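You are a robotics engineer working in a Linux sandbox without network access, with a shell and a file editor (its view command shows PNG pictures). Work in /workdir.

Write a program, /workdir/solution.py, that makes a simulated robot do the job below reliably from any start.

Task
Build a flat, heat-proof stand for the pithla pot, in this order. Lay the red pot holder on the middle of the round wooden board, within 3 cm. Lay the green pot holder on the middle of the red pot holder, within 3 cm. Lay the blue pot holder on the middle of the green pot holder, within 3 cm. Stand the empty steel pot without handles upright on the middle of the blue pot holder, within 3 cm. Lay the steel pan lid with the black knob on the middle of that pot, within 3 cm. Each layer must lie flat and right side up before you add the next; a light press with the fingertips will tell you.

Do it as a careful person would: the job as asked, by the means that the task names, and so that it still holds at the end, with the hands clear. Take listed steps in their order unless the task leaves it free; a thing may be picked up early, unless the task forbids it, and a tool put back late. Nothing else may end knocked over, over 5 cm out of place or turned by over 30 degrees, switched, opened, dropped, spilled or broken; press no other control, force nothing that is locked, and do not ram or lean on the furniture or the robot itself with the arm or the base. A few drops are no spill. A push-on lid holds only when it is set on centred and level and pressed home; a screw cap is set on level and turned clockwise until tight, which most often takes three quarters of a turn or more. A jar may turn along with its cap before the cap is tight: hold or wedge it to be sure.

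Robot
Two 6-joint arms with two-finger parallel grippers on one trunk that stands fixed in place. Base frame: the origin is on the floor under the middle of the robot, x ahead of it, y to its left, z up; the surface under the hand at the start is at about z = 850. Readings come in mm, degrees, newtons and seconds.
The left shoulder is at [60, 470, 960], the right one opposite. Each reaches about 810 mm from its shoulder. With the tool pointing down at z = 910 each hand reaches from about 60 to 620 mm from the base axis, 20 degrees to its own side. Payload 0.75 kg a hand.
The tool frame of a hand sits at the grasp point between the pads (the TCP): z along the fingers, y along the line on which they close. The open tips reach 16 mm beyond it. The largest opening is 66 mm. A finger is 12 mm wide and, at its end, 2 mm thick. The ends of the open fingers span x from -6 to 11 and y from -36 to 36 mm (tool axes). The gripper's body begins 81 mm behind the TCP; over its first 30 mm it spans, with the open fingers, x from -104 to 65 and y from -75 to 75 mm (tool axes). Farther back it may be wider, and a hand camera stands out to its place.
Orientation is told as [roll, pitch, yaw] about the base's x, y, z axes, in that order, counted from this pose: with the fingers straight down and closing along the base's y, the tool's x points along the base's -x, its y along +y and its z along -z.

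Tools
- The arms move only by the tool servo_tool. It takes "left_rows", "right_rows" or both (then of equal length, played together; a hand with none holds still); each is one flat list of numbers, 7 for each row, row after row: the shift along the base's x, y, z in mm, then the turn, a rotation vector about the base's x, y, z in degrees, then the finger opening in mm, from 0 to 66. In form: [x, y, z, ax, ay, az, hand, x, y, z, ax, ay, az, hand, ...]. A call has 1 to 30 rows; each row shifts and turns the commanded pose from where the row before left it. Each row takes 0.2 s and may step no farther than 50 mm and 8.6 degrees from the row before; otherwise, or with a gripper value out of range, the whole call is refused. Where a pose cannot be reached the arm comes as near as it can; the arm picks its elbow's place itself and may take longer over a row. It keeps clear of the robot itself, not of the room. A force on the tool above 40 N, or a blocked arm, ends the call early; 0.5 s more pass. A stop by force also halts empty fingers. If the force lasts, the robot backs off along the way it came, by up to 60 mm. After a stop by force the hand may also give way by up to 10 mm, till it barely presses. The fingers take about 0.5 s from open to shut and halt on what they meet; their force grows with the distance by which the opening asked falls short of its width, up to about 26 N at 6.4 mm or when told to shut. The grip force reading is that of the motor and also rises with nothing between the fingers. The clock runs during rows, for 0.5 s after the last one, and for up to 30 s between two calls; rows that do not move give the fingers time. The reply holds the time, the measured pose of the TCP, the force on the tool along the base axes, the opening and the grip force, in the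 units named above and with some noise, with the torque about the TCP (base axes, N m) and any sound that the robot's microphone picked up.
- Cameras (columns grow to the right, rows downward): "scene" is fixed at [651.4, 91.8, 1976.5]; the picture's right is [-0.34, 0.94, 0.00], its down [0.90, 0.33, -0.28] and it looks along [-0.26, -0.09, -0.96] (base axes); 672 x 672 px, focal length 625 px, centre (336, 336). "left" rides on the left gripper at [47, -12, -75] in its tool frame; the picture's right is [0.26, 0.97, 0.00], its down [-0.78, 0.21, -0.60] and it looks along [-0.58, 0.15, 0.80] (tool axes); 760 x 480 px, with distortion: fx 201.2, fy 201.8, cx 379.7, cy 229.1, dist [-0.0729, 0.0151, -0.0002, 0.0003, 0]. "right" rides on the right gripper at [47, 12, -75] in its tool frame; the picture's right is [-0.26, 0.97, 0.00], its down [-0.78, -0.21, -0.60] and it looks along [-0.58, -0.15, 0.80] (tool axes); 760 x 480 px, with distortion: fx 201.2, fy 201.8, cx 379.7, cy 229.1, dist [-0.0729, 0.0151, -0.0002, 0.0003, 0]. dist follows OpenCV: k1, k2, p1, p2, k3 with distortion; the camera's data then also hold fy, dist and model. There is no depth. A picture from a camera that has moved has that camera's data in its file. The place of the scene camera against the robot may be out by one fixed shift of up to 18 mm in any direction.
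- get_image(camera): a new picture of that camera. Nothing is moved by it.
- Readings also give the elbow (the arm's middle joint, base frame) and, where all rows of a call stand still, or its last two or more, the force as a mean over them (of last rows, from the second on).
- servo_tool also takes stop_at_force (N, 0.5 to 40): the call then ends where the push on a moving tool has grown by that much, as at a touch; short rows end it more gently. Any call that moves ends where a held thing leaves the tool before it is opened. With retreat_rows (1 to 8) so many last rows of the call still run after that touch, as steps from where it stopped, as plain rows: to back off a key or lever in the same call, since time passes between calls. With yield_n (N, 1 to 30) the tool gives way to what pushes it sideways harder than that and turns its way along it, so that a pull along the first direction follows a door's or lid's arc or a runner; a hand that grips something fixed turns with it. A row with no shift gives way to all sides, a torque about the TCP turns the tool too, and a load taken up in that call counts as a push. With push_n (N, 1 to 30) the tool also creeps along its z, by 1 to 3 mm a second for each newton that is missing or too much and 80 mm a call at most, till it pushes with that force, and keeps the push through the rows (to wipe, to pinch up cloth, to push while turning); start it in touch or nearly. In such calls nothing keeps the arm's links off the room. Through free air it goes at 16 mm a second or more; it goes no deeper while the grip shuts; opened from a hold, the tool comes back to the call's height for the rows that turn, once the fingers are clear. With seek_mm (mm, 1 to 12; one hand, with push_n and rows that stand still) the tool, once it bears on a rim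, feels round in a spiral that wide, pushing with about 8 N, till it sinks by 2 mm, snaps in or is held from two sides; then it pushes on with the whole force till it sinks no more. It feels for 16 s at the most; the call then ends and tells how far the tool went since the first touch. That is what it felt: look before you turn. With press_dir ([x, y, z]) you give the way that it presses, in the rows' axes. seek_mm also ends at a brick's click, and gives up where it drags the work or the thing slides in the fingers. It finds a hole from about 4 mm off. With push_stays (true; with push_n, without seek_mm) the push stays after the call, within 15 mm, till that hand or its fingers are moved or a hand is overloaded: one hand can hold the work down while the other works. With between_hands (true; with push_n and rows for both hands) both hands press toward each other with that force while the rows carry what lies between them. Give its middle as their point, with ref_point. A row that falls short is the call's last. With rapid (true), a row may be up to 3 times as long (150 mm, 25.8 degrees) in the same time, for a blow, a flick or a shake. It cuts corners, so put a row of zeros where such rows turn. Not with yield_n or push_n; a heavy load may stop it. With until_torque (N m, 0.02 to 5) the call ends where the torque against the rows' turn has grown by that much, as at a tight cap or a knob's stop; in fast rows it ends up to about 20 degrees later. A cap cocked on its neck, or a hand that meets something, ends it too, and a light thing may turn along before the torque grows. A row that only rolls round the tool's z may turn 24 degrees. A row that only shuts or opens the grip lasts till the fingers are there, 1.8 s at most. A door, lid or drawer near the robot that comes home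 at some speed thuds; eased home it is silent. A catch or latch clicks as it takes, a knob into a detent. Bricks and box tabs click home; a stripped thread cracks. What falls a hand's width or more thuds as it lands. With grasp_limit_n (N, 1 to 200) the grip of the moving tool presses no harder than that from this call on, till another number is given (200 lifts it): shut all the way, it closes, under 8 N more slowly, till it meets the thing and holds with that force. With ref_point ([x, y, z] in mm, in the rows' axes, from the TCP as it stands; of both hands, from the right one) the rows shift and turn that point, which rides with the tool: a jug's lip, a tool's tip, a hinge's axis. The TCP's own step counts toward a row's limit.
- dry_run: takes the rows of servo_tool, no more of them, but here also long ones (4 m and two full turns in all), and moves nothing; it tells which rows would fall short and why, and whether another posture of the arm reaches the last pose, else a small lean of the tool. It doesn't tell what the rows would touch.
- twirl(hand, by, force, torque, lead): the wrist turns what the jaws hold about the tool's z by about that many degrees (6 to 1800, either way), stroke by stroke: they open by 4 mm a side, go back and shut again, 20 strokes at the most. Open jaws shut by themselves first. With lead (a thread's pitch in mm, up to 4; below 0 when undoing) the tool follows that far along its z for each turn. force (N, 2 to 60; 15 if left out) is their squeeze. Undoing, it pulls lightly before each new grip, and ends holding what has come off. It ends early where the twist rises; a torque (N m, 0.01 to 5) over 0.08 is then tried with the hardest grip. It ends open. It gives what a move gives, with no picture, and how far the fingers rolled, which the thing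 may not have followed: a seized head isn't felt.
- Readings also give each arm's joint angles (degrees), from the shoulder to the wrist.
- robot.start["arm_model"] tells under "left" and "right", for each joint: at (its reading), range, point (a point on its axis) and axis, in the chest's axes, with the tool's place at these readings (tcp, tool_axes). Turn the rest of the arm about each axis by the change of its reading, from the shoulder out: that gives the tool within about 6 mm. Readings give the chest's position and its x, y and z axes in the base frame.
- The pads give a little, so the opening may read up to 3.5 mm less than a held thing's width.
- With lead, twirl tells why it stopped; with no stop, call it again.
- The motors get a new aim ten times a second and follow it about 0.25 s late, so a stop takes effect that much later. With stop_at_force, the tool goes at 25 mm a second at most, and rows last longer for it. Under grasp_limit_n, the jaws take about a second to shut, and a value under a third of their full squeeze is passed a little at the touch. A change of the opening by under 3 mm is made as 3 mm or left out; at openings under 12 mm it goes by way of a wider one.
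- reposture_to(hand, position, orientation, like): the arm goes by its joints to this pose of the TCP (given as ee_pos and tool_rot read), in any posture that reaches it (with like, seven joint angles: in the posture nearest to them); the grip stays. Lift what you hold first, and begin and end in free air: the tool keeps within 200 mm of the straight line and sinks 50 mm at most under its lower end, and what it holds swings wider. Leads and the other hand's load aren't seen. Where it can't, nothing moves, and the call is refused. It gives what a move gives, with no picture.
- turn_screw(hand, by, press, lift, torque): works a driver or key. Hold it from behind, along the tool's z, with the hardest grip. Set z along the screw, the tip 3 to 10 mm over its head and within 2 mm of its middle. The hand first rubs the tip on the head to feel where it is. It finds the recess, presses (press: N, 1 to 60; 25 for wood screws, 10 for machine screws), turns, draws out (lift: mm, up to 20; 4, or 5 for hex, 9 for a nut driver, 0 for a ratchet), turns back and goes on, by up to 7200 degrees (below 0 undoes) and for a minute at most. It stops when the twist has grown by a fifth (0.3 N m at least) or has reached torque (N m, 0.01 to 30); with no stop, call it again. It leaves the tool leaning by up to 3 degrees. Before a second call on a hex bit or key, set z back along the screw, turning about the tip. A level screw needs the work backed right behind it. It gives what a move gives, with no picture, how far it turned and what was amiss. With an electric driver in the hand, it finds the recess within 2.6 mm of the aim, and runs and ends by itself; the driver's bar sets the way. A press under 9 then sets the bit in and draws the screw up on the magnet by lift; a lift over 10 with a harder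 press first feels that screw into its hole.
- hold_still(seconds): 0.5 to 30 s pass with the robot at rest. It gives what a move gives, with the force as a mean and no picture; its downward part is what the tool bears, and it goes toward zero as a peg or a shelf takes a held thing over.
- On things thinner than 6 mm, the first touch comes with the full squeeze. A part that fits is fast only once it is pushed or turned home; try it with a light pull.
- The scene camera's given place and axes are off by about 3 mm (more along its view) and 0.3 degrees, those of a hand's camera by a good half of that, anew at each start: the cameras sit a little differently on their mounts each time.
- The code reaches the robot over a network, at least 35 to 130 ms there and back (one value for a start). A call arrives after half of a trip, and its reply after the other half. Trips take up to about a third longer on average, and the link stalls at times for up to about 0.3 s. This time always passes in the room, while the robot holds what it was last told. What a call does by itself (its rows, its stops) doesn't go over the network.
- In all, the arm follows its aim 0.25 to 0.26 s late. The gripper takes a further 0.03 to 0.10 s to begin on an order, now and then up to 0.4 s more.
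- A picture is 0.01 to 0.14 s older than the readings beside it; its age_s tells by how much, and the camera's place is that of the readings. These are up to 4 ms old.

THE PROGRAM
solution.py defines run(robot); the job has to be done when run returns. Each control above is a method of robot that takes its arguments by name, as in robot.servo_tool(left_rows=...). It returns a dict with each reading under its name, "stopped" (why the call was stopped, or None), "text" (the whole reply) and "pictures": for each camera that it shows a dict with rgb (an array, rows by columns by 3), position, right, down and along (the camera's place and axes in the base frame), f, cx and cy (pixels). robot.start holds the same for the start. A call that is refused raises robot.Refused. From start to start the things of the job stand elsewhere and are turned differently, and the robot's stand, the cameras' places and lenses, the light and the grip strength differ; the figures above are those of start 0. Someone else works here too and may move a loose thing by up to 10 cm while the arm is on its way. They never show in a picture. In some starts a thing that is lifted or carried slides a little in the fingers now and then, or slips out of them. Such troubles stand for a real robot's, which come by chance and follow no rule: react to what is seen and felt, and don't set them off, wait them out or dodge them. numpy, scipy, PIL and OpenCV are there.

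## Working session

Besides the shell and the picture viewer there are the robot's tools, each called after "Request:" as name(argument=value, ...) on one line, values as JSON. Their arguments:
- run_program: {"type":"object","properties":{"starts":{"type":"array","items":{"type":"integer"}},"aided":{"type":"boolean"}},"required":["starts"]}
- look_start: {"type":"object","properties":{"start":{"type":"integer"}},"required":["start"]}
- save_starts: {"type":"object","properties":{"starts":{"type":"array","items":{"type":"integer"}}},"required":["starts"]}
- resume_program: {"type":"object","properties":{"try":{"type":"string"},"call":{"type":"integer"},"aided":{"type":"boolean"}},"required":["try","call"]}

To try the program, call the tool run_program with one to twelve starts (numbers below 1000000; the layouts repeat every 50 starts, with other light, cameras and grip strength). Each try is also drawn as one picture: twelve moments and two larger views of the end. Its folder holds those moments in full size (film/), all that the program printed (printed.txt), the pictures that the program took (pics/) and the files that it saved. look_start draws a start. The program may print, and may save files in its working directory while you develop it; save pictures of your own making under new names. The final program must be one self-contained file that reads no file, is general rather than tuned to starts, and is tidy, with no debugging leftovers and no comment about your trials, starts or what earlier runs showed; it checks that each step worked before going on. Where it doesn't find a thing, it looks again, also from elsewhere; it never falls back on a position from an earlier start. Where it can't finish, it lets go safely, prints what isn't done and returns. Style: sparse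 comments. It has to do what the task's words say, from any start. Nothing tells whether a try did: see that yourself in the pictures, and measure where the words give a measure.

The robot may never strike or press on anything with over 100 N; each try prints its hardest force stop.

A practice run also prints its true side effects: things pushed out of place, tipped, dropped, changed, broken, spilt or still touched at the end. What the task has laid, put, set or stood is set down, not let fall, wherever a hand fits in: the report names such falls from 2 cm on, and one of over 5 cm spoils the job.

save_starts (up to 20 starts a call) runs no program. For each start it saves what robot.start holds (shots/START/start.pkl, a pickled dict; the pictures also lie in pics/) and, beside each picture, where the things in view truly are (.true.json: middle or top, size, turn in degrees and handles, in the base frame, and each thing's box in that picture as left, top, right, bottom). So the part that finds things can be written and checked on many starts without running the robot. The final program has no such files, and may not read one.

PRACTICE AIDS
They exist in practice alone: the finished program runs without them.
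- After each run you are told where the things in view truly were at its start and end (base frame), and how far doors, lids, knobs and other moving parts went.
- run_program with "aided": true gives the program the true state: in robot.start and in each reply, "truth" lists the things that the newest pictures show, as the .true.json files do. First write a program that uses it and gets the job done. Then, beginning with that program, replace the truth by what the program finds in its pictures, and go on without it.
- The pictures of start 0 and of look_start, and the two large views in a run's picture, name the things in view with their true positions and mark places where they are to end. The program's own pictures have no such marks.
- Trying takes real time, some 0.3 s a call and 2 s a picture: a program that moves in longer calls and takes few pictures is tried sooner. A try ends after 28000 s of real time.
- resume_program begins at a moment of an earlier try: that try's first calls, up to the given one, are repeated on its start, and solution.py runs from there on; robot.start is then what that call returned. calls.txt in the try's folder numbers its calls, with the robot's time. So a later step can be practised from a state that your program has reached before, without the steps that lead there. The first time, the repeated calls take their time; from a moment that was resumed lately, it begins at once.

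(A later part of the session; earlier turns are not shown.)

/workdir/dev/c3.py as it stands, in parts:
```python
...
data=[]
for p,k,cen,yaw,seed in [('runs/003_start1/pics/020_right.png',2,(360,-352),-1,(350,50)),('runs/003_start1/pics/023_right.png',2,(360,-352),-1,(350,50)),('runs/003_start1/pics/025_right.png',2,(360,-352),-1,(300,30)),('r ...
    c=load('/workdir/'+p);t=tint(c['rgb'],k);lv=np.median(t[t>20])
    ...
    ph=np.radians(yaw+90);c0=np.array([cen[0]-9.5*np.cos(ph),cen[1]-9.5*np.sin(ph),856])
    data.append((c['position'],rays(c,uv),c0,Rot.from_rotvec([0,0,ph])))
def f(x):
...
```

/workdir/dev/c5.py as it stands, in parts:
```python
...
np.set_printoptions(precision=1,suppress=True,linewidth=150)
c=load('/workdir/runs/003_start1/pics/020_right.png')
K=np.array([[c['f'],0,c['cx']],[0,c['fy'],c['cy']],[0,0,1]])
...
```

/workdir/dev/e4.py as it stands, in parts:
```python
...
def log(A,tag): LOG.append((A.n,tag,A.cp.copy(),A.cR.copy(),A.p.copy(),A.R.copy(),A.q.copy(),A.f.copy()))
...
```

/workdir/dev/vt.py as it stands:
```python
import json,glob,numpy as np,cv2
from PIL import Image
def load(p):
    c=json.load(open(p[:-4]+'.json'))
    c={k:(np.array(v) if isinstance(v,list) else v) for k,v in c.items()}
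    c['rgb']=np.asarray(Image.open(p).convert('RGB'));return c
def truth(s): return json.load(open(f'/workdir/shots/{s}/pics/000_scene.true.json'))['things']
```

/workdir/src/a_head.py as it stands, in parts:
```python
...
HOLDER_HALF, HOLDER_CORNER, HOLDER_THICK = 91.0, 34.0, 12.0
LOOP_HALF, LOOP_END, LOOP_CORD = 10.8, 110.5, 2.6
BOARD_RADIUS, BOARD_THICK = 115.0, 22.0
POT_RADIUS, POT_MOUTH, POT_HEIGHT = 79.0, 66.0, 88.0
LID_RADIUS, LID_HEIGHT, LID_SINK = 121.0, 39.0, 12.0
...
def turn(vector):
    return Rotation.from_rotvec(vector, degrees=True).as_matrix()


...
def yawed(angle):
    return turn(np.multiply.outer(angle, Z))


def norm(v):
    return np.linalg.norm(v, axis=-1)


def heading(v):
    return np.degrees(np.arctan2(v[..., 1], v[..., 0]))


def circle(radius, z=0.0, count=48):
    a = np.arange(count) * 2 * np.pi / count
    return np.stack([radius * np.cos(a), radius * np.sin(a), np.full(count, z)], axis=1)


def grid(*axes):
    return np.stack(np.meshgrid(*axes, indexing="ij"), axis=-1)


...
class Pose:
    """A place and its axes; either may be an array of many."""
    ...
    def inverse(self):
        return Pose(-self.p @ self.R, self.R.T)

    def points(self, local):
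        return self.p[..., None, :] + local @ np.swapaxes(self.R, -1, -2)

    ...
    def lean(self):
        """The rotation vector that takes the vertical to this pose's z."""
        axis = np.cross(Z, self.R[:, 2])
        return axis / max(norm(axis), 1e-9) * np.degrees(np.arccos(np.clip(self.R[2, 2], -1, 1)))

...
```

```bash
cd /workdir; cat > src/b_vision.py <<'E'
# ---------------------------------------------------------------- seeing

class View:
    """One picture and the camera that took it."""

    def __init__(self, picture, shift=0.0):
        self.rgb = cv2.GaussianBlur(np.asarray(picture["rgb"], np.float32), (0, 0), 0.8)
        self.grey = self.rgb.min(axis=2)
        self.eye = np.asarray(picture["position"], float) + shift
        self.axes = np.array([picture[k] for k in ("right", "down", "along")], float)
        self.focal = np.array([picture["f"], picture.get("fy", picture["f"])])
        self.centre = np.array([picture["cx"], picture["cy"]])
        self.dist = np.array(picture.get("dist", np.zeros(5)), float)
        self.clear = np.zeros(self.grey.shape, np.uint8)
        self.clear[3:-3, 3:-3] = 1

    def hide_fingers(self, tool, opening):
        finger = np.array([(-8, -2, 17), (12, -2, 17), (-8, 4, 17), (12, 4, 17), (29, 2, -42),
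                           (29, 26, -42), (-28, 0, -50), (-28, 26, -50), (24, 36, -68)])
        for side in (1, -1):
            corners = tool.points((finger + Y * opening / 2) * [1, side, 1])
            cv2.fillConvexPoly(self.clear, cv2.convexHull(self.pixels(corners).astype(np.int32)), 0)
        self.clear = cv2.erode(self.clear, np.ones((5, 5)))
        self.clear[int(0.8 * len(self.clear)):] = 0

    def pixels(self, points):
        seen = (points - self.eye) @ self.axes.T
        flat = seen[..., :2] / np.maximum(seen[..., 2:], 1.0)
        r2 = np.minimum(flat[..., :1] ** 2 + flat[..., 1:] ** 2, 9.0)
        gain = 1 + r2 * (self.dist[0] + r2 * (self.dist[1] + r2 * self.dist[4]))
        return np.clip(self.centre + self.focal * flat * gain, -5000, 5000)

    def rays(self, pixels):
        flat = ((pixels - self.centre) / self.focal)[:, None]
        flat = cv2.undistortPointsIter(flat, np.eye(3), self.dist, None, None, (3, 40, 1e-6))[:, 0]
        rays = np.c_[flat, np.ones(len(flat))] @ self.axes
        return rays / norm(rays)[:, None]

    def sample(self, image, points, order=1):
        """The image's values at these points of the room; NaN where they are not in view."""
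        at = np.moveaxis(self.pixels(points), -1, 0)[::-1]
        image = np.where(self.clear > 0, image, np.nan)
        return ndimage.map_coordinates(image, at, order=order, cval=np.nan)

    def at_height(self, pose, z):
        """The pose slid along its line of sight to the height z."""
        return Pose(self.eye + (pose.p - self.eye) * (z - self.eye[2]) / (pose.p[2] - self.eye[2]), pose.R)


FROM_ABOVE = np.array([50, 50, 12, 0.3, 0.3, 30])
FROM_HAND = np.array([30, 30, 15, 6, 6, 15])


def fit(view, misses, pixels, pose, slack, scales):
    """Move a pose till the rays through the outline's pixels graze the thing.

    slack: how far it may be expected to shift and turn. scales: the tolerance of each round, in
    pixels. Returns the pose and where the rays that agree with it cross the thing's own plane.
    """
    rays = view.rays(pixels)

    def moved(x):
        return Pose(pose.p + x[:3], turn(x[3:]) @ pose.R)

    def residuals(x):
        trial = moved(x)
        eye, along = (view.eye - trial.p) @ trial.R, rays @ trial.R
        dip = np.minimum(along[:, 2], -0.05)
        slope = along[:, :2] / dip[:, None]
        hits = eye[:2] - slope * eye[2]
        return misses(hits, slope) * view.focal[0] * -dip / max(eye[2], 10.0), hits

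    x, stiffness = np.zeros(6), 1 / np.square(slack)
    for scale in np.repeat(scales, 5):
        r = residuals(x)[0]
        J = np.stack([residuals(x + d)[0] - r for d in 0.05 * np.eye(6)], axis=1) / 0.05
        w = 0.3 / scale ** 2 / (1 + (r / scale) ** 2) ** 2
        x -= np.linalg.solve(J.T @ (J * w[:, None]) + np.diag(stiffness), J.T @ (w * r) + stiffness * x)
    r, hits = residuals(x)
    return moved(x), hits[np.abs(r) < 1.5]


def coverage(hits):
    """The share of the way round on which an outline was seen."""
    return np.count_nonzero(np.bincount((heading(hits) % 360 // 10).astype(int)) > 1) / 36


def edge_miss(beyond, normal, slope, rounding=0.0, half_height=0.0):
    """How far rays pass outside an upright, rounded edge."""
    skew = (slope * normal).sum(axis=1)
    return (beyond + rounding - half_height * np.abs(skew)) / np.hypot(1, skew) - rounding


def outward(v):
    length = norm(v)
    return length, v / np.maximum(length, 1e-9)[:, None]


class Thing:
    """pose: where it was last seen, z up. rise: from its foot to the pose's origin."""
    is_round = True
    sink = 0.0

    def __init__(self, name):
        self.name, self.pose = name, None

    @property
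    def top(self):
        return self.pose.p[2] - self.rise + self.height

    def middle(self, pose):
        return pose.p[:2]

    def distance(self, pose, points):
        """From the outline to these points, seen from above; below 0 inside."""
        return norm(points[..., :2] - pose.p[..., :2]) - self.radius

    def search(self, view, places):
        """The likeliest of these places, as a pose."""
        return Pose(places[np.argmax(self.likeness(view, Pose(places)))])


class Coloured(Thing):
    FACE = np.vstack([circle(r, count=n) for r, n in ((20, 6), (50, 14), (80, 22))])

    def likeness(self, view, poses):
        tint = view.sample(self.tint(view.rgb), poses.points(self.FACE), order=0)
        return np.clip(np.nan_to_num(tint), 0, self.full_tint).mean(axis=-1)

    def outline(self, view, guess):
        """The pixels that bound the patch of this colour."""
        tint, spots = self.tint(view.rgb), guess.points(self.FACE)
        face = view.sample(tint, spots)
        coloured = face > 0.4 * self.full_tint
        if coloured.sum() < 4:
            return np.empty((0, 2))
        level = self.edge_level * np.median(face[coloured])
        labels, _ = ndimage.label((tint > level) & (view.clear > 0))
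        met = view.sample(labels, spots[coloured], order=0)
        patch = cv2.dilate(np.isin(labels, met[met > 0]).astype(np.uint8), np.ones((3, 3)))
        fine = cv2.resize(tint * patch, None, fx=3, fy=3) > level
        contours, _ = cv2.findContours(fine.astype(np.uint8), cv2.RETR_LIST, cv2.CHAIN_APPROX_NONE)
        pixels = (np.vstack(contours)[::4, 0] + 0.5) / 3 - 0.5
        column, row = np.round(pixels).astype(int).T
        return pixels[cv2.erode(view.clear, np.ones((5, 5)))[row, column] > 0]


class Board(Coloured):
    radius, height, rise = BOARD_RADIUS, BOARD_THICK, BOARD_THICK / 2
    full_tint, edge_level = 15.0, 0.35

    def tint(self, rgb):
        return rgb[..., :2].min(axis=2) - 1.15 * rgb[..., 2]

    def misses(self, hits, slope):
        length, normal = outward(hits)
        return edge_miss(length - self.radius, normal, slope, 2.0, self.rise - 2)

    def refine(self, view, guess, slack):
        pixels = self.outline(view, guess)
        if len(pixels) < 40:
            return None
        pose, hits = fit(view, self.misses, pixels, guess, slack, (8, 3, 1))
        return pose if coverage(hits) > 0.4 else None


class Holder(Coloured):
    """The origin is the middle of the square; x points to the loop."""
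    is_round = False
    radius, height, rise = 115.0, HOLDER_THICK, HOLDER_THICK / 2
    full_tint, edge_level = 35.0, 0.2
    CORD = np.array([(96, 8, 0), (101, 8, 0), (106, 5, 0), (108, 0, 0), (106, -5, 0), (101, -8, 0), (96, -8, 0)])

    def __init__(self, name, channel):
        super().__init__(name)
        self.channel = channel

    def middle(self, pose):
        """Half way between the square's middle and that of the whole with its loop."""
        return pose.p[:2] + pose.R[:2, 0] * (LOOP_END - HOLDER_HALF) / 4

    def distance(self, pose, points):
        local = (points - pose.p) @ pose.R
        past = np.abs(local[..., :2]) - (HOLDER_HALF - HOLDER_CORNER)
        square = norm(np.maximum(past, 0)) + np.minimum(past.max(axis=-1), 0) - HOLDER_CORNER
        return np.minimum(square, norm(local[..., :2] - [LOOP_END - LOOP_HALF, 0]) - LOOP_HALF)

    def tint(self, rgb):
        return rgb[..., self.channel] - 1.15 * np.delete(rgb, self.channel, axis=2).max(axis=2)

    def square_misses(self, hits, slope):
        past = np.abs(hits) - (HOLDER_HALF - HOLDER_CORNER)
        length, normal = outward(np.maximum(past, 0))
        beyond = length + np.minimum(past.max(axis=1), 0) - HOLDER_CORNER
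        return edge_miss(beyond, normal * np.sign(hits), slope, 3.0)

    def misses(self, hits, slope):
        spine = np.clip(hits[:, :1], HOLDER_HALF - 10, LOOP_END - LOOP_HALF) * [1, 0]
        length, normal = outward(hits - spine)
        loop = edge_miss(np.abs(length - LOOP_HALF + LOOP_CORD) - LOOP_CORD, normal, slope, LOOP_CORD)
        return np.minimum(self.square_misses(hits, slope), loop)

    def search(self, view, places):
        guess = super().search(view, places)
        pixels = self.outline(view, guess)
        if len(pixels) < 40:
            return guess
        fits = [fit(view, self.square_misses, pixels, Pose(guess.p, yawed(a)), FROM_ABOVE, (8, 3, 1))
                for a in (0, 30, 60)]
        square = max(fits, key=lambda f: len(f[1]))[0]
        sides = square @ Pose(np.zeros(3), yawed(np.arange(4) * 90))
        return Pose(square.p, sides.R[np.argmax(self.loop_contrast(view, sides))])

    def loop_contrast(self, view, poses):
        chroma = 1.5 * view.rgb[..., self.channel] - 0.5 * view.rgb.sum(axis=2)
        on, left, right = (view.sample(chroma, poses.points(self.CORD + Y * y)) for y in (0, 26, -26))
        return np.nan_to_num(on - np.fmax(left, right)).mean(axis=-1)

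    def refine(self, view, guess, slack):
        pixels = self.outline(view, guess)
        if len(pixels) < 40:
            return None
        pose, hits = fit(view, self.misses, pixels, guess, slack, (20, 8, 3, 1))
        return pose if coverage(hits) > 0.3 and len(hits) > 0.4 * len(pixels) else None


class Steel(Thing):
    """A bright thing with circular edges: (radius, 1 where it is brighter inside, else -1)."""

    def contrast(self, view, poses, bright, dark):
        bright, dark = (view.sample(view.grey, poses.points(p), order=0) for p in (bright, dark))
        return np.nan_to_num(np.clip((bright - dark) / (bright + dark + 20), -0.2, 0.2)).mean(axis=-1)

    def misses(self, hits, slope):
        length, normal = outward(hits)
        radii = np.array([radius for radius, _ in self.edges])
        nearest = radii[np.argmin(np.abs(length[:, None] - radii), axis=1)]
        return edge_miss(length - nearest, normal, slope, 0.5)

    def edge_pixels(self, view, pose, width):
        steps, found = np.arange(-width, width + 0.1, 0.5), []
        for radius, sign in self.edges:
            spokes = pose.points(circle(1, count=144) * (radius + steps)[:, None, None])
            profile = view.sample(view.grey, spokes)
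            drop = np.nan_to_num(sign * (profile[:-4] - profile[4:]))
            best = spokes[2:-2][drop.argmax(axis=0), np.arange(144)]
            found.append(view.pixels(best[drop.max(axis=0) > 5]))
        return np.vstack(found)

    def refine(self, view, guess, slack):
        across = np.arange(-36, 37, 4.0)
        heights, leans = ([-12, -6, 0, 6, 12], [-4, 0, 4]) if slack[3] > 1 else ([0], [0])
        places = guess.p + grid(across, across, heights).reshape(-1, 3)
        tries = [Pose(places, turn(lean) @ guess.R) for lean in grid(leans, leans, [0]).reshape(-1, 3)]
        scores = np.array([self.likeness(view, poses) for poses in tries])
        which, where = np.unravel_index(scores.argmax(), scores.shape)
        pose = Pose(places[where], tries[which].R)
        for width in (8, 5, 4):
            pixels = self.edge_pixels(view, pose, width)
            if len(pixels) < 30:
                return None
            pose, hits = fit(view, self.misses, pixels, pose, slack, (width / 2, 1))
        good = coverage(hits) > 0.3 and self.likeness(view, pose) > self.least_likeness
        return pose if good else None


class Pot(Steel):
    """The origin is the middle of the rim."""
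    radius, height, rise = POT_RADIUS, POT_HEIGHT, POT_HEIGHT
    edges, least_likeness = ((POT_RADIUS, 1), (POT_MOUTH, -1)), 0.1

    def likeness(self, view, poses):
        flange = circle((POT_RADIUS + POT_MOUTH) / 2, count=30)
        return sum(self.contrast(view, poses, flange, circle(r, count=30)) for r in (POT_RADIUS + 5, POT_MOUTH - 4))


class Lid(Steel):
    """The origin is the middle of the brim."""
    radius, height, rise, sink = LID_RADIUS, LID_HEIGHT, 1.0, LID_SINK
    edges, least_likeness = ((LID_RADIUS, 1),), 0.06

    def likeness(self, view, poses):
        brim = self.contrast(view, poses, circle(LID_RADIUS - 6, 2, 30), circle(LID_RADIUS + 5, 0, 30))
        knob = self.contrast(view, poses, circle(34, 20, 8), circle(9, LID_HEIGHT - 3, 8))
        return brim + 0.4 * knob


E
cat > dev/tv.py <<'E'
from vt import *
import time,pickle,sys
exec(open('/workdir/src/a_head.py').read()+open('/workdir/src/b_vision.py').read())
np.set_printoptions(precision=1,suppress=True,linewidth=170)
def mk(): return [Holder('red',0),Board('board'),Holder('green',1),Holder('blue',2),Pot('pot'),Lid('lid')]
def tpose(th,t):
    c=np.array(t['centre']);c[2]=t['foot_top_z'][0]+th.rise
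    if isinstance(th,Holder):
        R=yawed(t['yaw']+90);return Pose(c-9.75*R[:,0],R)
    return Pose(c)
if __name__=='__main__':
  for s in range(40):
    v=View(load(f'/workdir/shots/{s}/pics/000_scene.png'));out=[];E=[];t0=time.time()
    for th,t in zip(mk(),truth(s)):
        st=5 if isinstance(th,Steel) else 15
        g=th.search(v,grid(np.arange(180.,830,st),np.arange(-720.,720,st),[850+th.rise]).reshape(-1,3))
        p=th.refine(v,g,FROM_ABOVE);T=tpose(th,t)
        if p is None: out.append(f'{th.name} NONE');continue
        dz=p.p[2]-T.p[2];p=v.at_height(p,T.p[2]);e=p.p[:2]-T.p[:2];E.append(e)
        x=f'{e[0]:4.0f},{e[1]:3.0f},{dz:3.0f}'
        if isinstance(th,Holder):
            c=np.sort(th.loop_contrast(v,p@Pose(np.zeros(3),yawed(np.arange(4)*90))))
            x+=f' y{(p.yaw-T.yaw+180)%360-180:3.0f} c{c[-1]:3.0f}/{c[-2]:2.0f}'
        if isinstance(th,Steel): x+=f' l{th.likeness(v,p):.2f}'
        out.append(x)
    print(s,'|'.join(out),f'{time.time()-t0:.1f}s')
E
cd dev; python3 tv.py
```

```text
0   -8, -3, 44 y  0 c 24/-0|  -7, -4,  8|  -8, -6, 38 y -0 c 11/-0|  -6, -9, 39 y  1 c 21/-1|  -3, -5, 14 l0.35|  -5, -0, 13 l0.28 1.3s
1   -7,  7, 61 y -0 c 30/-0|  -7,  3, 15|  -4,  4, 41 y  0 c 13/ 1|  -5, -2, 57 y -0 c 19/ 0|  -4,  1, 14 l0.34|  -4,  4, 17 l0.28 1.3s
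2   -3,  4, 48 y -0 c 23/-0|  -5,  4, 18|  -8,  6, 26 y -1 c 11/ 0|  -9,  2, 31 y  0 c 25/ 0|  -5,  2, 11 l0.38|  -2,  4, 10 l0.28 1.3s
3   14,  4,  6 y180 c  0/-0|   9, -1, 16|green NONE|   9, -8, 66 y  0 c 26/-0|  11, -3, 19 l0.36|  11, -1, 13 l0.28 1.3s
4   -3, 11, 22 y  1 c 30/ 9|  -5, 10,  8|  -7,  7, 36 y  0 c 14/-0|  -4,  7, 46 y -0 c 25/-1|  -2,  7, 18 l0.39|  -2, 12, 14 l0.28 1.3s
5    0, -0, 56 y  1 c 28/ 0|   3, -2, 27|   2, -5, 44 y -0 c 13/-0|   9,-13, 37 y -1 c 18/-0|   8, -6, 26 l0.32|   5,  3, 22 l0.28 1.3s
6   -9,  3, 36 y  0 c 28/-1|  -6,  2, 16|  -6, -0, 34 y  0 c 13/-0|  -6, -2, 49 y  0 c 29/-0|  -2,  1, 14 l0.40|  -5,  4, 13 l0.28 1.3s
7  -12,  4, 53 y -1 c 26/-0| -11, -1, 17| -13, -4, 41 y -0 c 11/-0|  -9, -7, 49 y  0 c 19/-1|  -7, -5, 17 l0.32|  -6,  1, 17 l0.28 1.2s
8   -1,  6, 58 y -0 c 29/-1|  -3,  2, 24|  -3, -5, 52 y  0 c  9/-0|  -2, -7, 49 y  0 c 20/-0|   1, -2, 20 l0.34|   1,  5, 20 l0.28 1.3s
9   -5, -1, 43 y -0 c 26/ 0|  -5, -0, 13|  -6, -3, 37 y  0 c 12/-1|  -1, -4, 43 y  0 c 18/-0|  -1, -2, 12 l0.35|  -2,  2, 14 l0.28 1.3s
10   -1, -5, 39 y  0 c 29/-0|   1, -9,  1|   0,-13, 29 y  0 c 13/-0|   1,-14, 43 y  1 c 21/ 0|   4, -9, 13 l0.36|   2, -6, 12 l0.28 1.3s
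11   -2,  8, 52 y  0 c 28/-1|   1,  4, 15|  -0,  2, 41 y -0 c 10/-0|   5, -0, 46 y  1 c 21/-0|   5,  1, 17 l0.35|   4,  8, 19 l0.28 1.3s
12    2, -2, 48 y  0 c 19/-0|   4, -5, 19|   2, -7, 44 y -0 c  8/-0|   7,-10, 53 y -0 c 15/ 0|   6, -7, 22 l0.40|   7, -4, 15 l0.28 1.4s
13   -9, -2, 54 y  1 c 30/ 0|  -6, -9, 17|  -3,-15, 40 y  1 c 10/-0|   1,-17, 49 y  1 c 16/-1|   1, -9, 18 l0.31|  -4, -3, 19 l0.27 1.2s
14   -5,  4, 52 y  0 c 31/ 1|  -4,  2,  1|  -4,  3, 43 y -0 c 11/-0|  -5,  1, 49 y -0 c 25/-0|  -3, -1, 12 l0.37|  -1,  2, 12 l0.28 1.3s
15   -3,  6, 43 y  0 c 37/-0|  -5,  4,  5|  -5, -1, 27 y180 c  0/-0|  -6, -2, 49 y -0 c 32/-1|  -4,  2, 14 l0.38|  -4,  5, 11 l0.28 1.2s
16   -0, -2, 55 y -0 c 29/ 0|  -0, -7, 13|  -1, -8, 47 y  0 c 13/-1|  -1, -9, 52 y  0 c 20/-1|   4, -6, 20 l0.34|   1, -2, 18 l0.28 1.3s
17   -3, -9, 51 y  1 c 30/ 0|  -1,-10, 26|  -1,-13, 44 y -0 c 12/-0|  -0,-17, 48 y  1 c 27/-1|   3,-13, 22 l0.34|   1, -6, 20 l0.28 1.2s
18   -2,  5, 43 y  0 c 23/-1|  -3,  6, 12|  -4,  3, 31 y  0 c 14/ 0|   0,  2, 44 y  0 c 27/ 0|  -1,  3, 12 l0.38|  -0,  7, 14 l0.28 1.3s
19   -2,  3, 61 y  0 c 30/ 0|  -2, -4, 29|  -4, -4, 31 y  1 c  8/ 3|  -2,-13, 58 y -0 c 18/ 1|   1, -7, 21 l0.33|   1, -2, 21 l0.28 1.2s
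20    4, -3, 47 y -0 c 27/-1|   4, -4, 14|   3, -6, 36 y -0 c 13/-0|   6, -9, 37 y  0 c 17/-0|   7, -7, 21 l0.38|   9, -2, 17 l0.28 1.3s
21   -9,  4, 47 y  0 c 26/-1|  -8,  3, 21|  -8,  3, 27 y  0 c 14/-0|  -4, -2, 51 y  1 c 21/-1|  -4,  3, 16 l0.40|  -7,  7, 14 l0.28 1.2s
22   -4, 10, 46 y -1 c 16/-0|  -8,  9, 18|  -6,  6, 44 y -1 c  4/ 0|  -9,  3, 46 y -1 c 23/-0|  -5,  5, 16 l0.40|  -4,  9, 15 l0.28 1.3s
23   -6, -8, 50 y  0 c 24/ 0|  -4, -8, 19|  -3,-11, 42 y  1 c 11/-0|   1,-16, 51 y  0 c 20/-1|   2, -9, 16 l0.33|  -2, -4, 16 l0.25 1.2s
24   -5, -3, 53 y  0 c 29/ 0|  -6, -9, 18|  -6,-11, 46 y  0 c 12/-0|  -8,-16, 43 y  0 c 24/-1|  -3,-12, 19 l0.31|  -2, -6, 19 l0.28 1.2s
25   -7,  5, 52 y -0 c 26/-1|  -5,  4, 18|  -1,  0, 45 y -0 c 14/ 0|  -4, -2, 54 y  0 c 24/-0|  -1,  1, 21 l0.40|  -2,  5, 16 l0.28 1.2s
26   -9,  1, 49 y -0 c 28/-1|  -9,  1, 18| -10, -1, 31 y -0 c 16/-0|  -7, -0, 51 y  0 c 30/-0|  -6, -1, 14 l0.40|  -7,  3, 13 l0.28 1.3s
27    2, -1, 52 y  0 c 25/-1|   0, -2,  7|   1, -3, 40 y  1 c 13/-0|   5, -2, 46 y  1 c 25/ 1|   4, -2, 12 l0.31|   2, -0, 12 l0.25 1.2s
28    2, -1, 40 y -0 c 28/ 1|  -1, -2,  4|green NONE|  -3, -3, 34 y  0 c 21/-0|   0, -3,  7 l0.34|   1, -1,  8 l0.28 1.2s
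29   -6,  4, 49 y -1 c 28/ 0|  -6,  0, 10| -10, -2, 34 y -0 c  8/-0|  -9, -2, 49 y -1 c 15/-0|  -5, -3, 15 l0.34|  -2,  1, 12 l0.28 1.2s
30    2, -4, 61 y -0 c 23/ 0|   2, -4,  7|   5, -8, 31 y  0 c 10/ 3|   5, -6, 33 y -1 c 18/-0|   4, -6, 17 l0.28|   5, -2, 16 l0.28 1.2s
31   -2, -5, 54 y -0 c 35/-0|  -5, -7, 23|  -7,-10, 44 y  0 c 13/-0|  -6,-13, 43 y  0 c 26/-0|  -1, -9, 19 l0.33|  -1, -5, 17 l0.28 1.2s
32   -4,  9, 51 y  0 c 30/-1|  -5,  4, 15|  -3,  4, 35 y -0 c 11/-0|  -1, -1, 37 y -0 c 16/-0|  -1,  1, 16 l0.40|  -1,  6, 16 l0.28 1.2s
33   -4, -4, 48 y  0 c 32/-1|  -7, -7, 17|  -8, -9, 39 y -0 c 11/-0|  -5,-11, 48 y  0 c 19/ 0|  -4, -9, 17 l0.35|  -3, -5, 13 l0.28 1.2s
34   -5, -1, 46 y -0 c 33/-0|  -5, -4,  7|  -6, -7, 33 y  0 c 14/ 0|  -6,-10, 46 y  0 c 21/-0|  -1, -7, 12 l0.32|  -2, -3, 12 l0.28 1.2s
35   -4, 10, 44 y -0 c 36/-0|  -1,  2, 31|   1,  1, 34 y -0 c  5/ 0|   1, -9, 31 y -0 c 16/-0|   2, -0, 29 l0.37|   3,  7, 26 l0.28 1.2s
36   -4,  5, 54 y -0 c 32/-0|  -5, -1, 20|  -6, -3, 41 y -0 c 12/ 0|  -5,-10, 57 y -0 c 24/-0|  -1, -3, 20 l0.33|  -1,  2, 19 l0.28 1.2s
37    2,  7, 50 y  1 c 32/ 0|   1,  3, 13|   2,  1, 35 y  1 c 13/-0|   2, -1, 41 y  0 c 25/-1|   5,  2, 15 l0.33|   4,  6, 17 l0.28 1.2s
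38   -1,  5, 49 y -0 c 27/-0|  -3,  2,  6|  -4, -2, 36 y -0 c  9/-0|  -0, -2, 40 y  0 c 16/-0|   1, -1, 14 l0.32|   1,  5, 18 l0.28 1.2s
39   -0,  6, 10 y  4 c 14/-0|  -1,  2, 15|   1,  2, 40 y  0 c 13/-0|  -1, -1, 45 y  0 c 28/-1|   1,  0, 15 l0.37|   0,  4, 14 l0.28 1.2s
```

```bash
cd /workdir; python3 - <<'E'
s=open('src/b_vision.py').read()
s=s.replace('''    def moved(x):
        return Pose(pose.p + x[:3], turn(x[3:]) @ pose.R)
''','''    def moved(x):
        return Pose(pose.p + x[:3], turn(x[3:6]) @ pose.R)
''')
s=s.replace('''def fit(view, misses, pixels, pose, slack, scales):''','''def fit(view, misses, pixels, pose, slack, scales, bleed=0.0):''')
s=s.replace('''    pixels. Returns the pose and where the rays that agree with it cross the thing's own plane.
''','''    pixels. bleed: by about how many pixels blur widens the outline.
    Returns the pose and where the rays that agree with it cross the thing's own plane.
''')
s=s.replace("/ max(eye[2], 10.0), hits","/ max(eye[2], 10.0) - bleed - x[6], hits")
s=s.replace("x, stiffness = np.zeros(6), 1 / np.square(slack)","x, stiffness = np.zeros(7), 1 / np.square([*slack, 0.1 + 0.3 * bleed])")
s=s.replace("0.05 * np.eye(6)","0.05 * np.eye(7)")
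s=s.replace("FROM_ABOVE, (8, 3, 1))\n                for","FROM_ABOVE, (8, 3, 1), self.bleed)\n                for")
s=s.replace("slack, (20, 8, 3, 1))","slack, (20, 8, 3, 1), self.bleed)")
s=s.replace("guess, slack, (8, 3, 1))","guess, slack, (8, 3, 1), self.bleed)")
s=s.replace("full_tint, edge_level = 15.0, 0.35","full_tint, edge_level, bleed = 15.0, 0.35, 0.5")
s=s.replace("full_tint, edge_level = 35.0, 0.2","full_tint, edge_level, bleed = 35.0, 0.2, 1.2")
open('src/b_vision.py','w').write(s)
E
cat > dev/th.py <<'E'
from tv import *
rng=np.random.default_rng(0);ims=[]
def draw(v,th,p):
    im=(255*(v.rgb[...,::-1]/255.)**0.65).astype('uint8').copy();im[v.clear==0,1]//=2
    if p is None: return im
    if isinstance(th,Holder):
        G=grid(np.arange(-95,115,.5),np.arange(-95,95,.5),[0]).reshape(-1,3);pts=G[np.abs(th.distance(Pose(np.zeros(3)),G))<0.15]
    elif isinstance(th,Pot): pts=np.vstack([circle(79,0,200),circle(66,0,200)])
    elif isinstance(th,Lid): pts=np.vstack([circle(121,0,300),circle(16,34,40)])
    else: pts=circle(115,11,300)
    for u in v.pixels(p.points(pts)): cv2.circle(im,tuple(np.round(u).astype(int)),0,(0,255,255),1)
    return im
if __name__=='__main__':
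  for s in (0,9,13,22):
    LOG,P=pickle.load(open(f'../runs/006_start{s}/data.pkl','rb'))
    for tag,t,n,p,R,op,pic in P:
        if n is None or tag=='potheld':continue
        th={'h0':Holder('red',0),'h1':Holder('green',1),'h2':Holder('blue',2),'pot':Pot('p'),'lid':Lid('l')}[tag]
        v=View(pic);v.hide_fingers(Pose(p,R),op);T=tpose(th,t);res=[];t0=time.time()
        f=th.refine(v,T,FROM_HAND)
        for k in range(6):
            res.append(th.refine(v,Pose(T.p+rng.uniform(-1,1,3)*[22,22,6],yawed(rng.normal(0,3))@T.R),FROM_HAND))
        ims.append(draw(v,th,f)[:400,100:660])
        if f is None: print(s,tag,'NONE');continue
        q=np.array([102,0,0.]) if tag[0]=='h' else np.zeros(3)
        print(s,tag,n,'d',f.points(q[None])[0]-T.points(q[None])[0],'lean',f.lean[:2],'yaw %.1f'%((f.yaw-T.yaw+180)%360-180),'spread',[None if r is None else round(float(norm(r.points(q[None])[0]-f.points(q[None])[0])),1) for r in res],'%.2fs'%((time.time()-t0)/7), '%.2f'%th.likeness(v,f))
  cv2.imwrite('../pics/a.png',np.vstack([np.hstack([ims[j] for j in js]) for js in ((1,3,5),(7,8,9))]))
E
cd dev; python3 th.py
```

```text
0 h0 left d [0.6 3.2 6.1] lean [ 1.8 -1.1] yaw -1.5 spread [0.4, 0.1, 0.1, 11.6, 0.3, 0.0] 0.05s 30.00
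0 h0 left d [ 0.2  8.  13.6] lean [ 3. -2.] yaw -3.6 spread [8.2, 8.5, 7.8, 7.5, 0.2, 7.8] 0.05s 19.17
0 h1 right d [ 1.2  3.5 12.4] lean [ 1.7 -3.8] yaw -3.2 spread [1.3, 8.2, 0.4, 1.1, 0.2, 1.8] 0.05s 28.06
0 h1 NONE
0 h2 right d [0.6 4.3 3.1] lean [ 1.7 -2.2] yaw -3.5 spread [0.0, 0.0, 0.1, 0.0, 0.1, 0.1] 0.05s 15.00
0 h2 right d [-0.1  2.8  2.1] lean [ 1.6 -1.9] yaw -3.7 spread [0.0, 0.0, 0.0, 0.0, 0.1, 0.0] 0.05s 10.83
0 pot right d [ 1.6  1.  -1.2] lean [ 2.4 -0.1] yaw -0.0 spread [0.0, 0.1, 0.1, 0.0, 0.1, 0.0] 0.17s 0.25
0 pot right d [ 1.5 -0.6 -1.7] lean [ 2.5 -0.2] yaw -0.1 spread [0.1, 0.1, 0.1, 0.1, 0.1, 0.1] 0.17s 0.25
0 lid left d [ 2.  -1.7  1.2] lean [ 0.3 -0.9] yaw -0.0 spread [0.1, 0.2, 0.3, 0.2, 0.3, 0.4] 0.12s 0.19
0 lid left d [ 1.3 -1.5  0.9] lean [ 0.2 -0.6] yaw 0.0 spread [0.3, 0.3, 0.5, 0.5, 0.3, 0.3] 0.12s 0.17
9 h0 left d [0.1 3.5 5.4] lean [ 0.2 -1.6] yaw -0.5 spread [0.0, 0.1, 0.1, 0.2, 0.1, 0.1] 0.05s 29.17
9 h0 NONE
9 h1 right d [ 2.9 -5.8 16.8] lean [-0.6 -3.1] yaw -5.8 spread [9.5, 0.0, 9.7, 1.9, 10.0, 0.4] 0.05s 26.43
9 h1 NONE
9 h2 right d [-3.8  0.1  6.2] lean [0.2 3.6] yaw -6.1 spread [0.1, 1.3, 0.2, 11.8, 0.5, 0.7] 0.05s 28.33
9 h2 right d [-5.9  0.4 10.5] lean [0.6 4.4] yaw -5.8 spread [0.4, 16.0, 0.1, None, 0.3, 6.9] 0.04s 17.49
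9 pot right d [ 0.4 -6.3 -9.6] lean [1.5 2.8] yaw -0.5 spread [0.1, 0.1, 0.1, 0.0, 0.0, 0.0] 0.17s 0.26
9 pot right d [ 1.6 -6.2 -9.4] lean [1.9 2.6] yaw -0.7 spread [0.1, 0.1, 0.1, 0.1, 0.1, 0.0] 0.18s 0.26
9 lid left d [-2.6 -2.4  1.8] lean [-1.2 -1.2] yaw 0.0 spread [0.2, 0.6, 0.2, 0.5, 0.2, 0.2] 0.12s 0.19
9 lid left d [-3.7 -1.   1.1] lean [-1.  -1.3] yaw 0.0 spread [0.4, 0.3, 0.5, 0.5, 0.6, 0.5] 0.12s 0.17
13 h0 left d [ -4.7 -10.9   6.9] lean [-5.1  1.4] yaw 1.3 spread [0.1, 0.1, 0.1, 0.1, 0.1, 0.2] 0.05s 27.50
13 h0 left d [ -0.5 -11.6  12.2] lean [-6.1  2.1] yaw 6.2 spread [None, None, 7.7, 0.3, 0.4, 0.5] 0.04s 17.50
13 h1 right d [ 3.6 -8.6 10.4] lean [0.2 0.3] yaw 3.5 spread [1.9, 4.4, 1.9, 0.4, 4.1, 1.9] 0.05s 27.50
13 h1 NONE
13 h2 right d [-2.7 -8.4  3.9] lean [-0.6  2.2] yaw 2.9 spread [0.1, 0.9, 12.5, 14.4, 12.6, 0.4] 0.05s 30.83
13 h2 right d [-0.4 -0.4 11.4] lean [0.7 2.6] yaw 4.2 spread [8.7, 8.2, 8.7, 8.3, 2.0, 1.1] 0.04s 19.12
13 pot right d [  0.   -1.7 -14.4] lean [-3.5  1.1] yaw -0.4 spread [0.0, 0.1, 0.1, 0.1, 0.0, 0.1] 0.18s 0.27
13 pot right d [  0.8  -0.3 -13.7] lean [-3.2  0.9] yaw -0.4 spread [0.1, 0.0, 0.0, 0.1, 0.1, 0.1] 0.18s 0.26
13 lid left d [-4.4 -3.9 -0.4] lean [-3.8  1.1] yaw 1.1 spread [0.1, 0.3, 0.1, 0.5, 0.1, 0.5] 0.12s 0.19
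13 lid left d [-2.4  0.6 -0.2] lean [-3.7  1.3] yaw -0.1 spread [0.3, 0.1, 0.4, 0.3, 0.0, 0.2] 0.12s 0.17
22 h0 left d [-1.  -0.8 12.4] lean [-0.   0.3] yaw 0.2 spread [0.7, 1.8, 0.2, 0.2, 1.0, 0.3] 0.05s 28.33
22 h0 NONE
22 h1 right d [-9.5 -8.8  3.4] lean [0.3 6.3] yaw -6.1 spread [0.1, 0.2, 0.3, 15.0, 14.8, 14.5] 0.05s 28.22
22 h1 right d [-7.2 -1.8  8.6] lean [0.1 7. ] yaw -7.8 spread [None, 1.1, 8.2, 1.4, 8.2, 1.5] 0.04s 16.42
22 h2 right d [-9.4  1.   6.7] lean [4.  4.4] yaw -6.7 spread [13.0, 0.1, 0.2, 0.7, 0.1, 0.0] 0.05s 29.17
22 h2 NONE
22 pot right d [ -0.1 -11.1 -11.2] lean [2.6 4.9] yaw -0.9 spread [0.0, 0.1, 0.0, 0.1, 0.0, 0.1] 0.17s 0.27
22 pot right d [  2.3 -12.6 -11.2] lean [2.9 4.9] yaw 0.9 spread [0.1, 0.0, 0.1, 0.0, 0.1, 0.0] 0.18s 0.27
22 lid left d [2.  2.3 2. ] lean [ 0.5 -1.3] yaw -0.0 spread [0.3, 0.3, 0.5, 0.2, 0.4, 0.2] 0.12s 0.19
22 lid left d [0.7 0.2 1.7] lean [ 0.7 -1.2] yaw -0.0 spread [0.2, 0.4, 0.3, 0.2, 0.2, 0.3] 0.12s 0.17
```

View /workdir/pics/a.png

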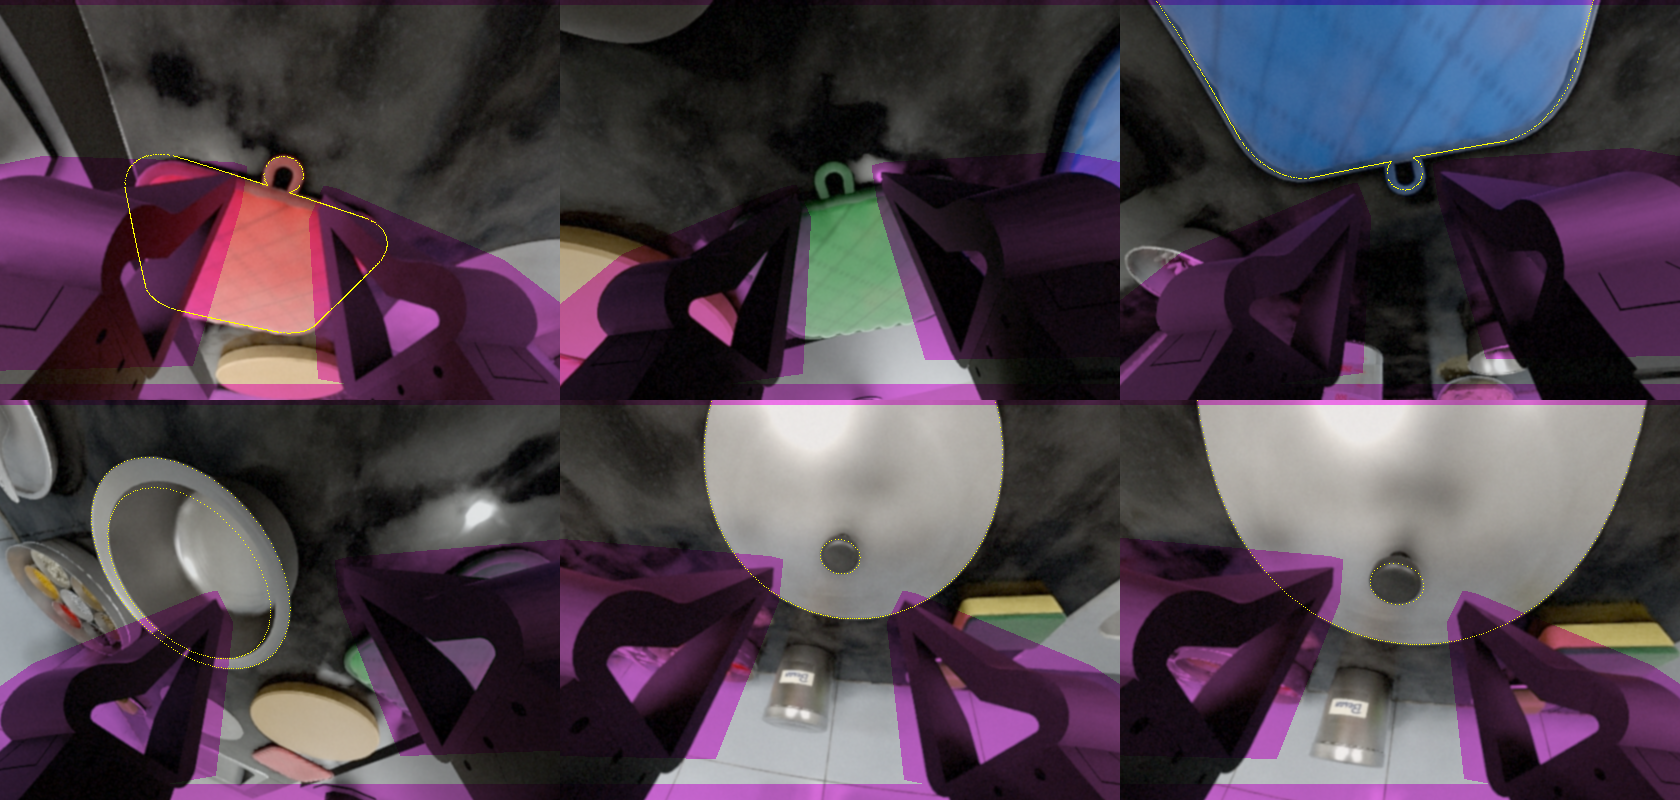

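```bash
cd /workdir/dev; cat > c6.py <<'E'
from tv import *
from scipy.optimize import least_squares
np.set_printoptions(precision=2,suppress=True,linewidth=170)
data=[]
def add(v,th,T):
    f=th.refine(v,T,FROM_HAND)
    if f is None: return
    px=th.outline(v,f);data.append((v,v.rays(px),f))
for s in (0,9,13,22):
    LOG,P=pickle.load(open(f'../runs/006_start{s}/data.pkl','rb'))
    for tag,t,n,p,R,op,pic in P:
        if tag[0]!='h':continue
        th=Holder('x',int(tag[1]));v=View(pic);T=tpose(th,t)
        if (R[:,0]@T.R[:,0])<0: v.hide_fingers(Pose(p,R),op);add(v,th,T)
def tool(v,n):
    sg=1 if n=='left' else -1
    A=np.array([[0.26*sg,0.97,0],[-0.78,0.21*sg,-0.60],[-0.58,0.15*sg,0.80]]);U,_,Vt=np.linalg.svd(A);A=U@Vt
    R=v.axes.T@A;return Pose(v.eye-R@[47,-12*sg,-75],R)
for p,op in (('003_start1/pics/020_right',66),('003_start1/pics/023_right',35),('003_start1/pics/025_right',0),('003_start1/pics/027_right',0),('004_start1/pics/007_right',45),('004_start1/pics/009_right',45)):
    v=View(load(f'../runs/{p}.png'));v.hide_fingers(tool(v,'right'),op);th=Holder('b',2);add(v,th,tpose(th,truth(1)[3]))
NT=len(data)
for s in range(0,40):
    for n in ('left','right'):
        for k,i in ((0,0),(1,2),(2,3)):
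            v=View(load(f'../shots/{s}/pics/000_{n}.png'));th=Holder('b',k);T=tpose(th,truth(s)[i])
            if norm((T.p-v.eye)[:2])<130 and len(data)<26: v.hide_fingers(tool(v,n),66);add(v,th,T)
print(len(data))
def res(v,rays,f,x,g):
    rho,r,hh,lw,ll,lr,lz=g
    P=Pose(f.p+x[:3],turn(x[3:6])@f.R);eye=(v.eye-P.p)@P.R;al=rays@P.R;dip=al[:,2];sl=al[:,:2]/dip[:,None];h=eye[:2]-sl*eye[2]
    past=np.abs(h)-(91-rho);L,n=outward(np.maximum(past,0))
    e1=edge_miss(L+np.minimum(past.max(1),0)-rho,n*np.sign(h),sl,r,hh)
    h=h+sl*lz;L,n=outward(h-np.clip(h[:,:1],81,ll-lw)*[1,0]);e2=edge_miss(np.abs(L-lw+lr)-lr,n,sl,lr)
    return np.minimum(e1,e2)*v.focal[0]*-dip/eye[2]-x[6]
def F(x): return np.concatenate([res(v,r,f,x[7+7*i:14+7*i],x[:7]) for i,(v,r,f) in enumerate(data)]+[(x[13::7]-1)*3])
x=np.r_[34,3,0.5,10.8,110.5,2.6,0,np.tile([0,0,0,0,0,0,1.],len(data))]
x=least_squares(F,x,loss='cauchy',f_scale=0.7,max_nfev=25).x
print('rho,r,hh,lw,ll,lr,lz',x[:7]);print(x[7:].reshape(-1,7)[:NT]);print(x[13::7]);print(np.percentile(np.abs(F(x)),[50,80,95]))
for i in (NT-3,NT-1):
    v,r,f=data[i];y=x[7+7*i:];P=Pose(f.p+y[:3],turn(y[3:6])@f.R);g=0 if i==NT-3 else 45
    print((P.inverse()@tool(v,'right')).points(np.array([[11,g/2,16],[-6,g/2,16.],[11,-g/2,16],[-6,-g/2,16.]])))
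E
python3 c6.py
```

```text
26
rho,r,hh,lw,ll,lr,lz [ 33.83   0.7    0.99  11.17 113.55   2.44  -0.92]
[[-0.    0.19 -0.33 -0.18  0.17 -0.03  1.05]
 [-0.15  0.04 -0.24 -0.01  0.1  -0.01  1.02]
 [ 0.28 -0.04  0.05 -0.34  0.29  0.03  0.85]
 [ 0.14 -0.04  0.27 -0.32  0.05  0.03  0.75]
 [ 0.45 -0.21  0.62 -1.08  0.26  0.03  1.33]
 [ 0.34 -0.09  0.49 -0.19  0.16  0.06  0.38]
 [ 0.07 -0.09  0.57 -0.23 -0.   -0.    0.24]]
[ 1.05  1.02  0.85  0.75  1.33  0.38  0.24  0.31 -0.19  0.42 -0.54 -0.26  0.   -0.07  0.18  0.22  0.    0.18  0.42  0.39 -0.04 -0.03 -0.08  0.25  0.82  0.7 ]
[0.16 0.33 0.59]
[[128.77   8.49  11.65]
 [145.77   8.74  11.89]
 [128.77   8.49  11.65]
 [145.77   8.74  11.89]]
[[ 93.52  25.8   -1.19]
 [110.52  26.11  -1.14]
 [ 94.36 -19.19  -0.7 ]
 [111.36 -18.87  -0.65]]
```

```bash
cd /workdir; python3 - <<'E'
s=open('src/a_head.py').read()
s=s.replace("LOOP_HALF, LOOP_END, LOOP_CORD = 10.8, 110.5, 2.6","LOOP_HALF, LOOP_END, LOOP_CORD = 11.2, 113.5, 2.45")
open('src/a_head.py','w').write(s)
s=open('src/b_vision.py').read()
s=s.replace("normal * np.sign(hits), slope, 3.0)","normal * np.sign(hits), slope, 1.5)")
s=s.replace("35.0, 0.2, 1.2","35.0, 0.2, 0.8").replace("0.1 + 0.3 * bleed","0.1 + 0.5 * bleed")
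s=s.replace("(96, 8, 0), (101, 8, 0), (106, 5, 0), (108, 0, 0), (106, -5, 0), (101, -8, 0), (96, -8, 0)","(98, 9, 0), (103, 9, 0), (108, 6, 0), (111, 0, 0), (108, -6, 0), (103, -9, 0), (98, -9, 0)")
open('src/b_vision.py','w').write(s)
E
cd dev; cat > c7.py <<'E'
from tv import *
ims=[]
pics=[pickle.load(open(f'../runs/006_start{s}/data.pkl','rb'))[1][0][-1] for s in (0,9)]+[load(f'../shots/{s}/pics/000_scene.png') for s in (1,10,12,20,34,37)]
for pic in pics:
    v=View(pic);G=grid(np.arange(150.,900,2.5),np.arange(-800.,800,2.5),[860])[:,:,0]
    sharp=ndimage.gaussian_gradient_magnitude(np.log(v.rgb.max(2)+20),0.7)
    e=v.sample(sharp,G)>0.13
    im=np.nan_to_num(np.stack([v.sample(v.rgb[...,k],G) for k in (2,1,0)],-1));im=(255*(im/255)**0.7).astype('uint8');im[e]=(0,255,255);ims.append(im)
cv2.imwrite('../pics/a.png',np.vstack([np.hstack(ims[i:i+2]) for i in range(0,8,2)]))
E
python3 c7.py
```

```text
(no output)
```

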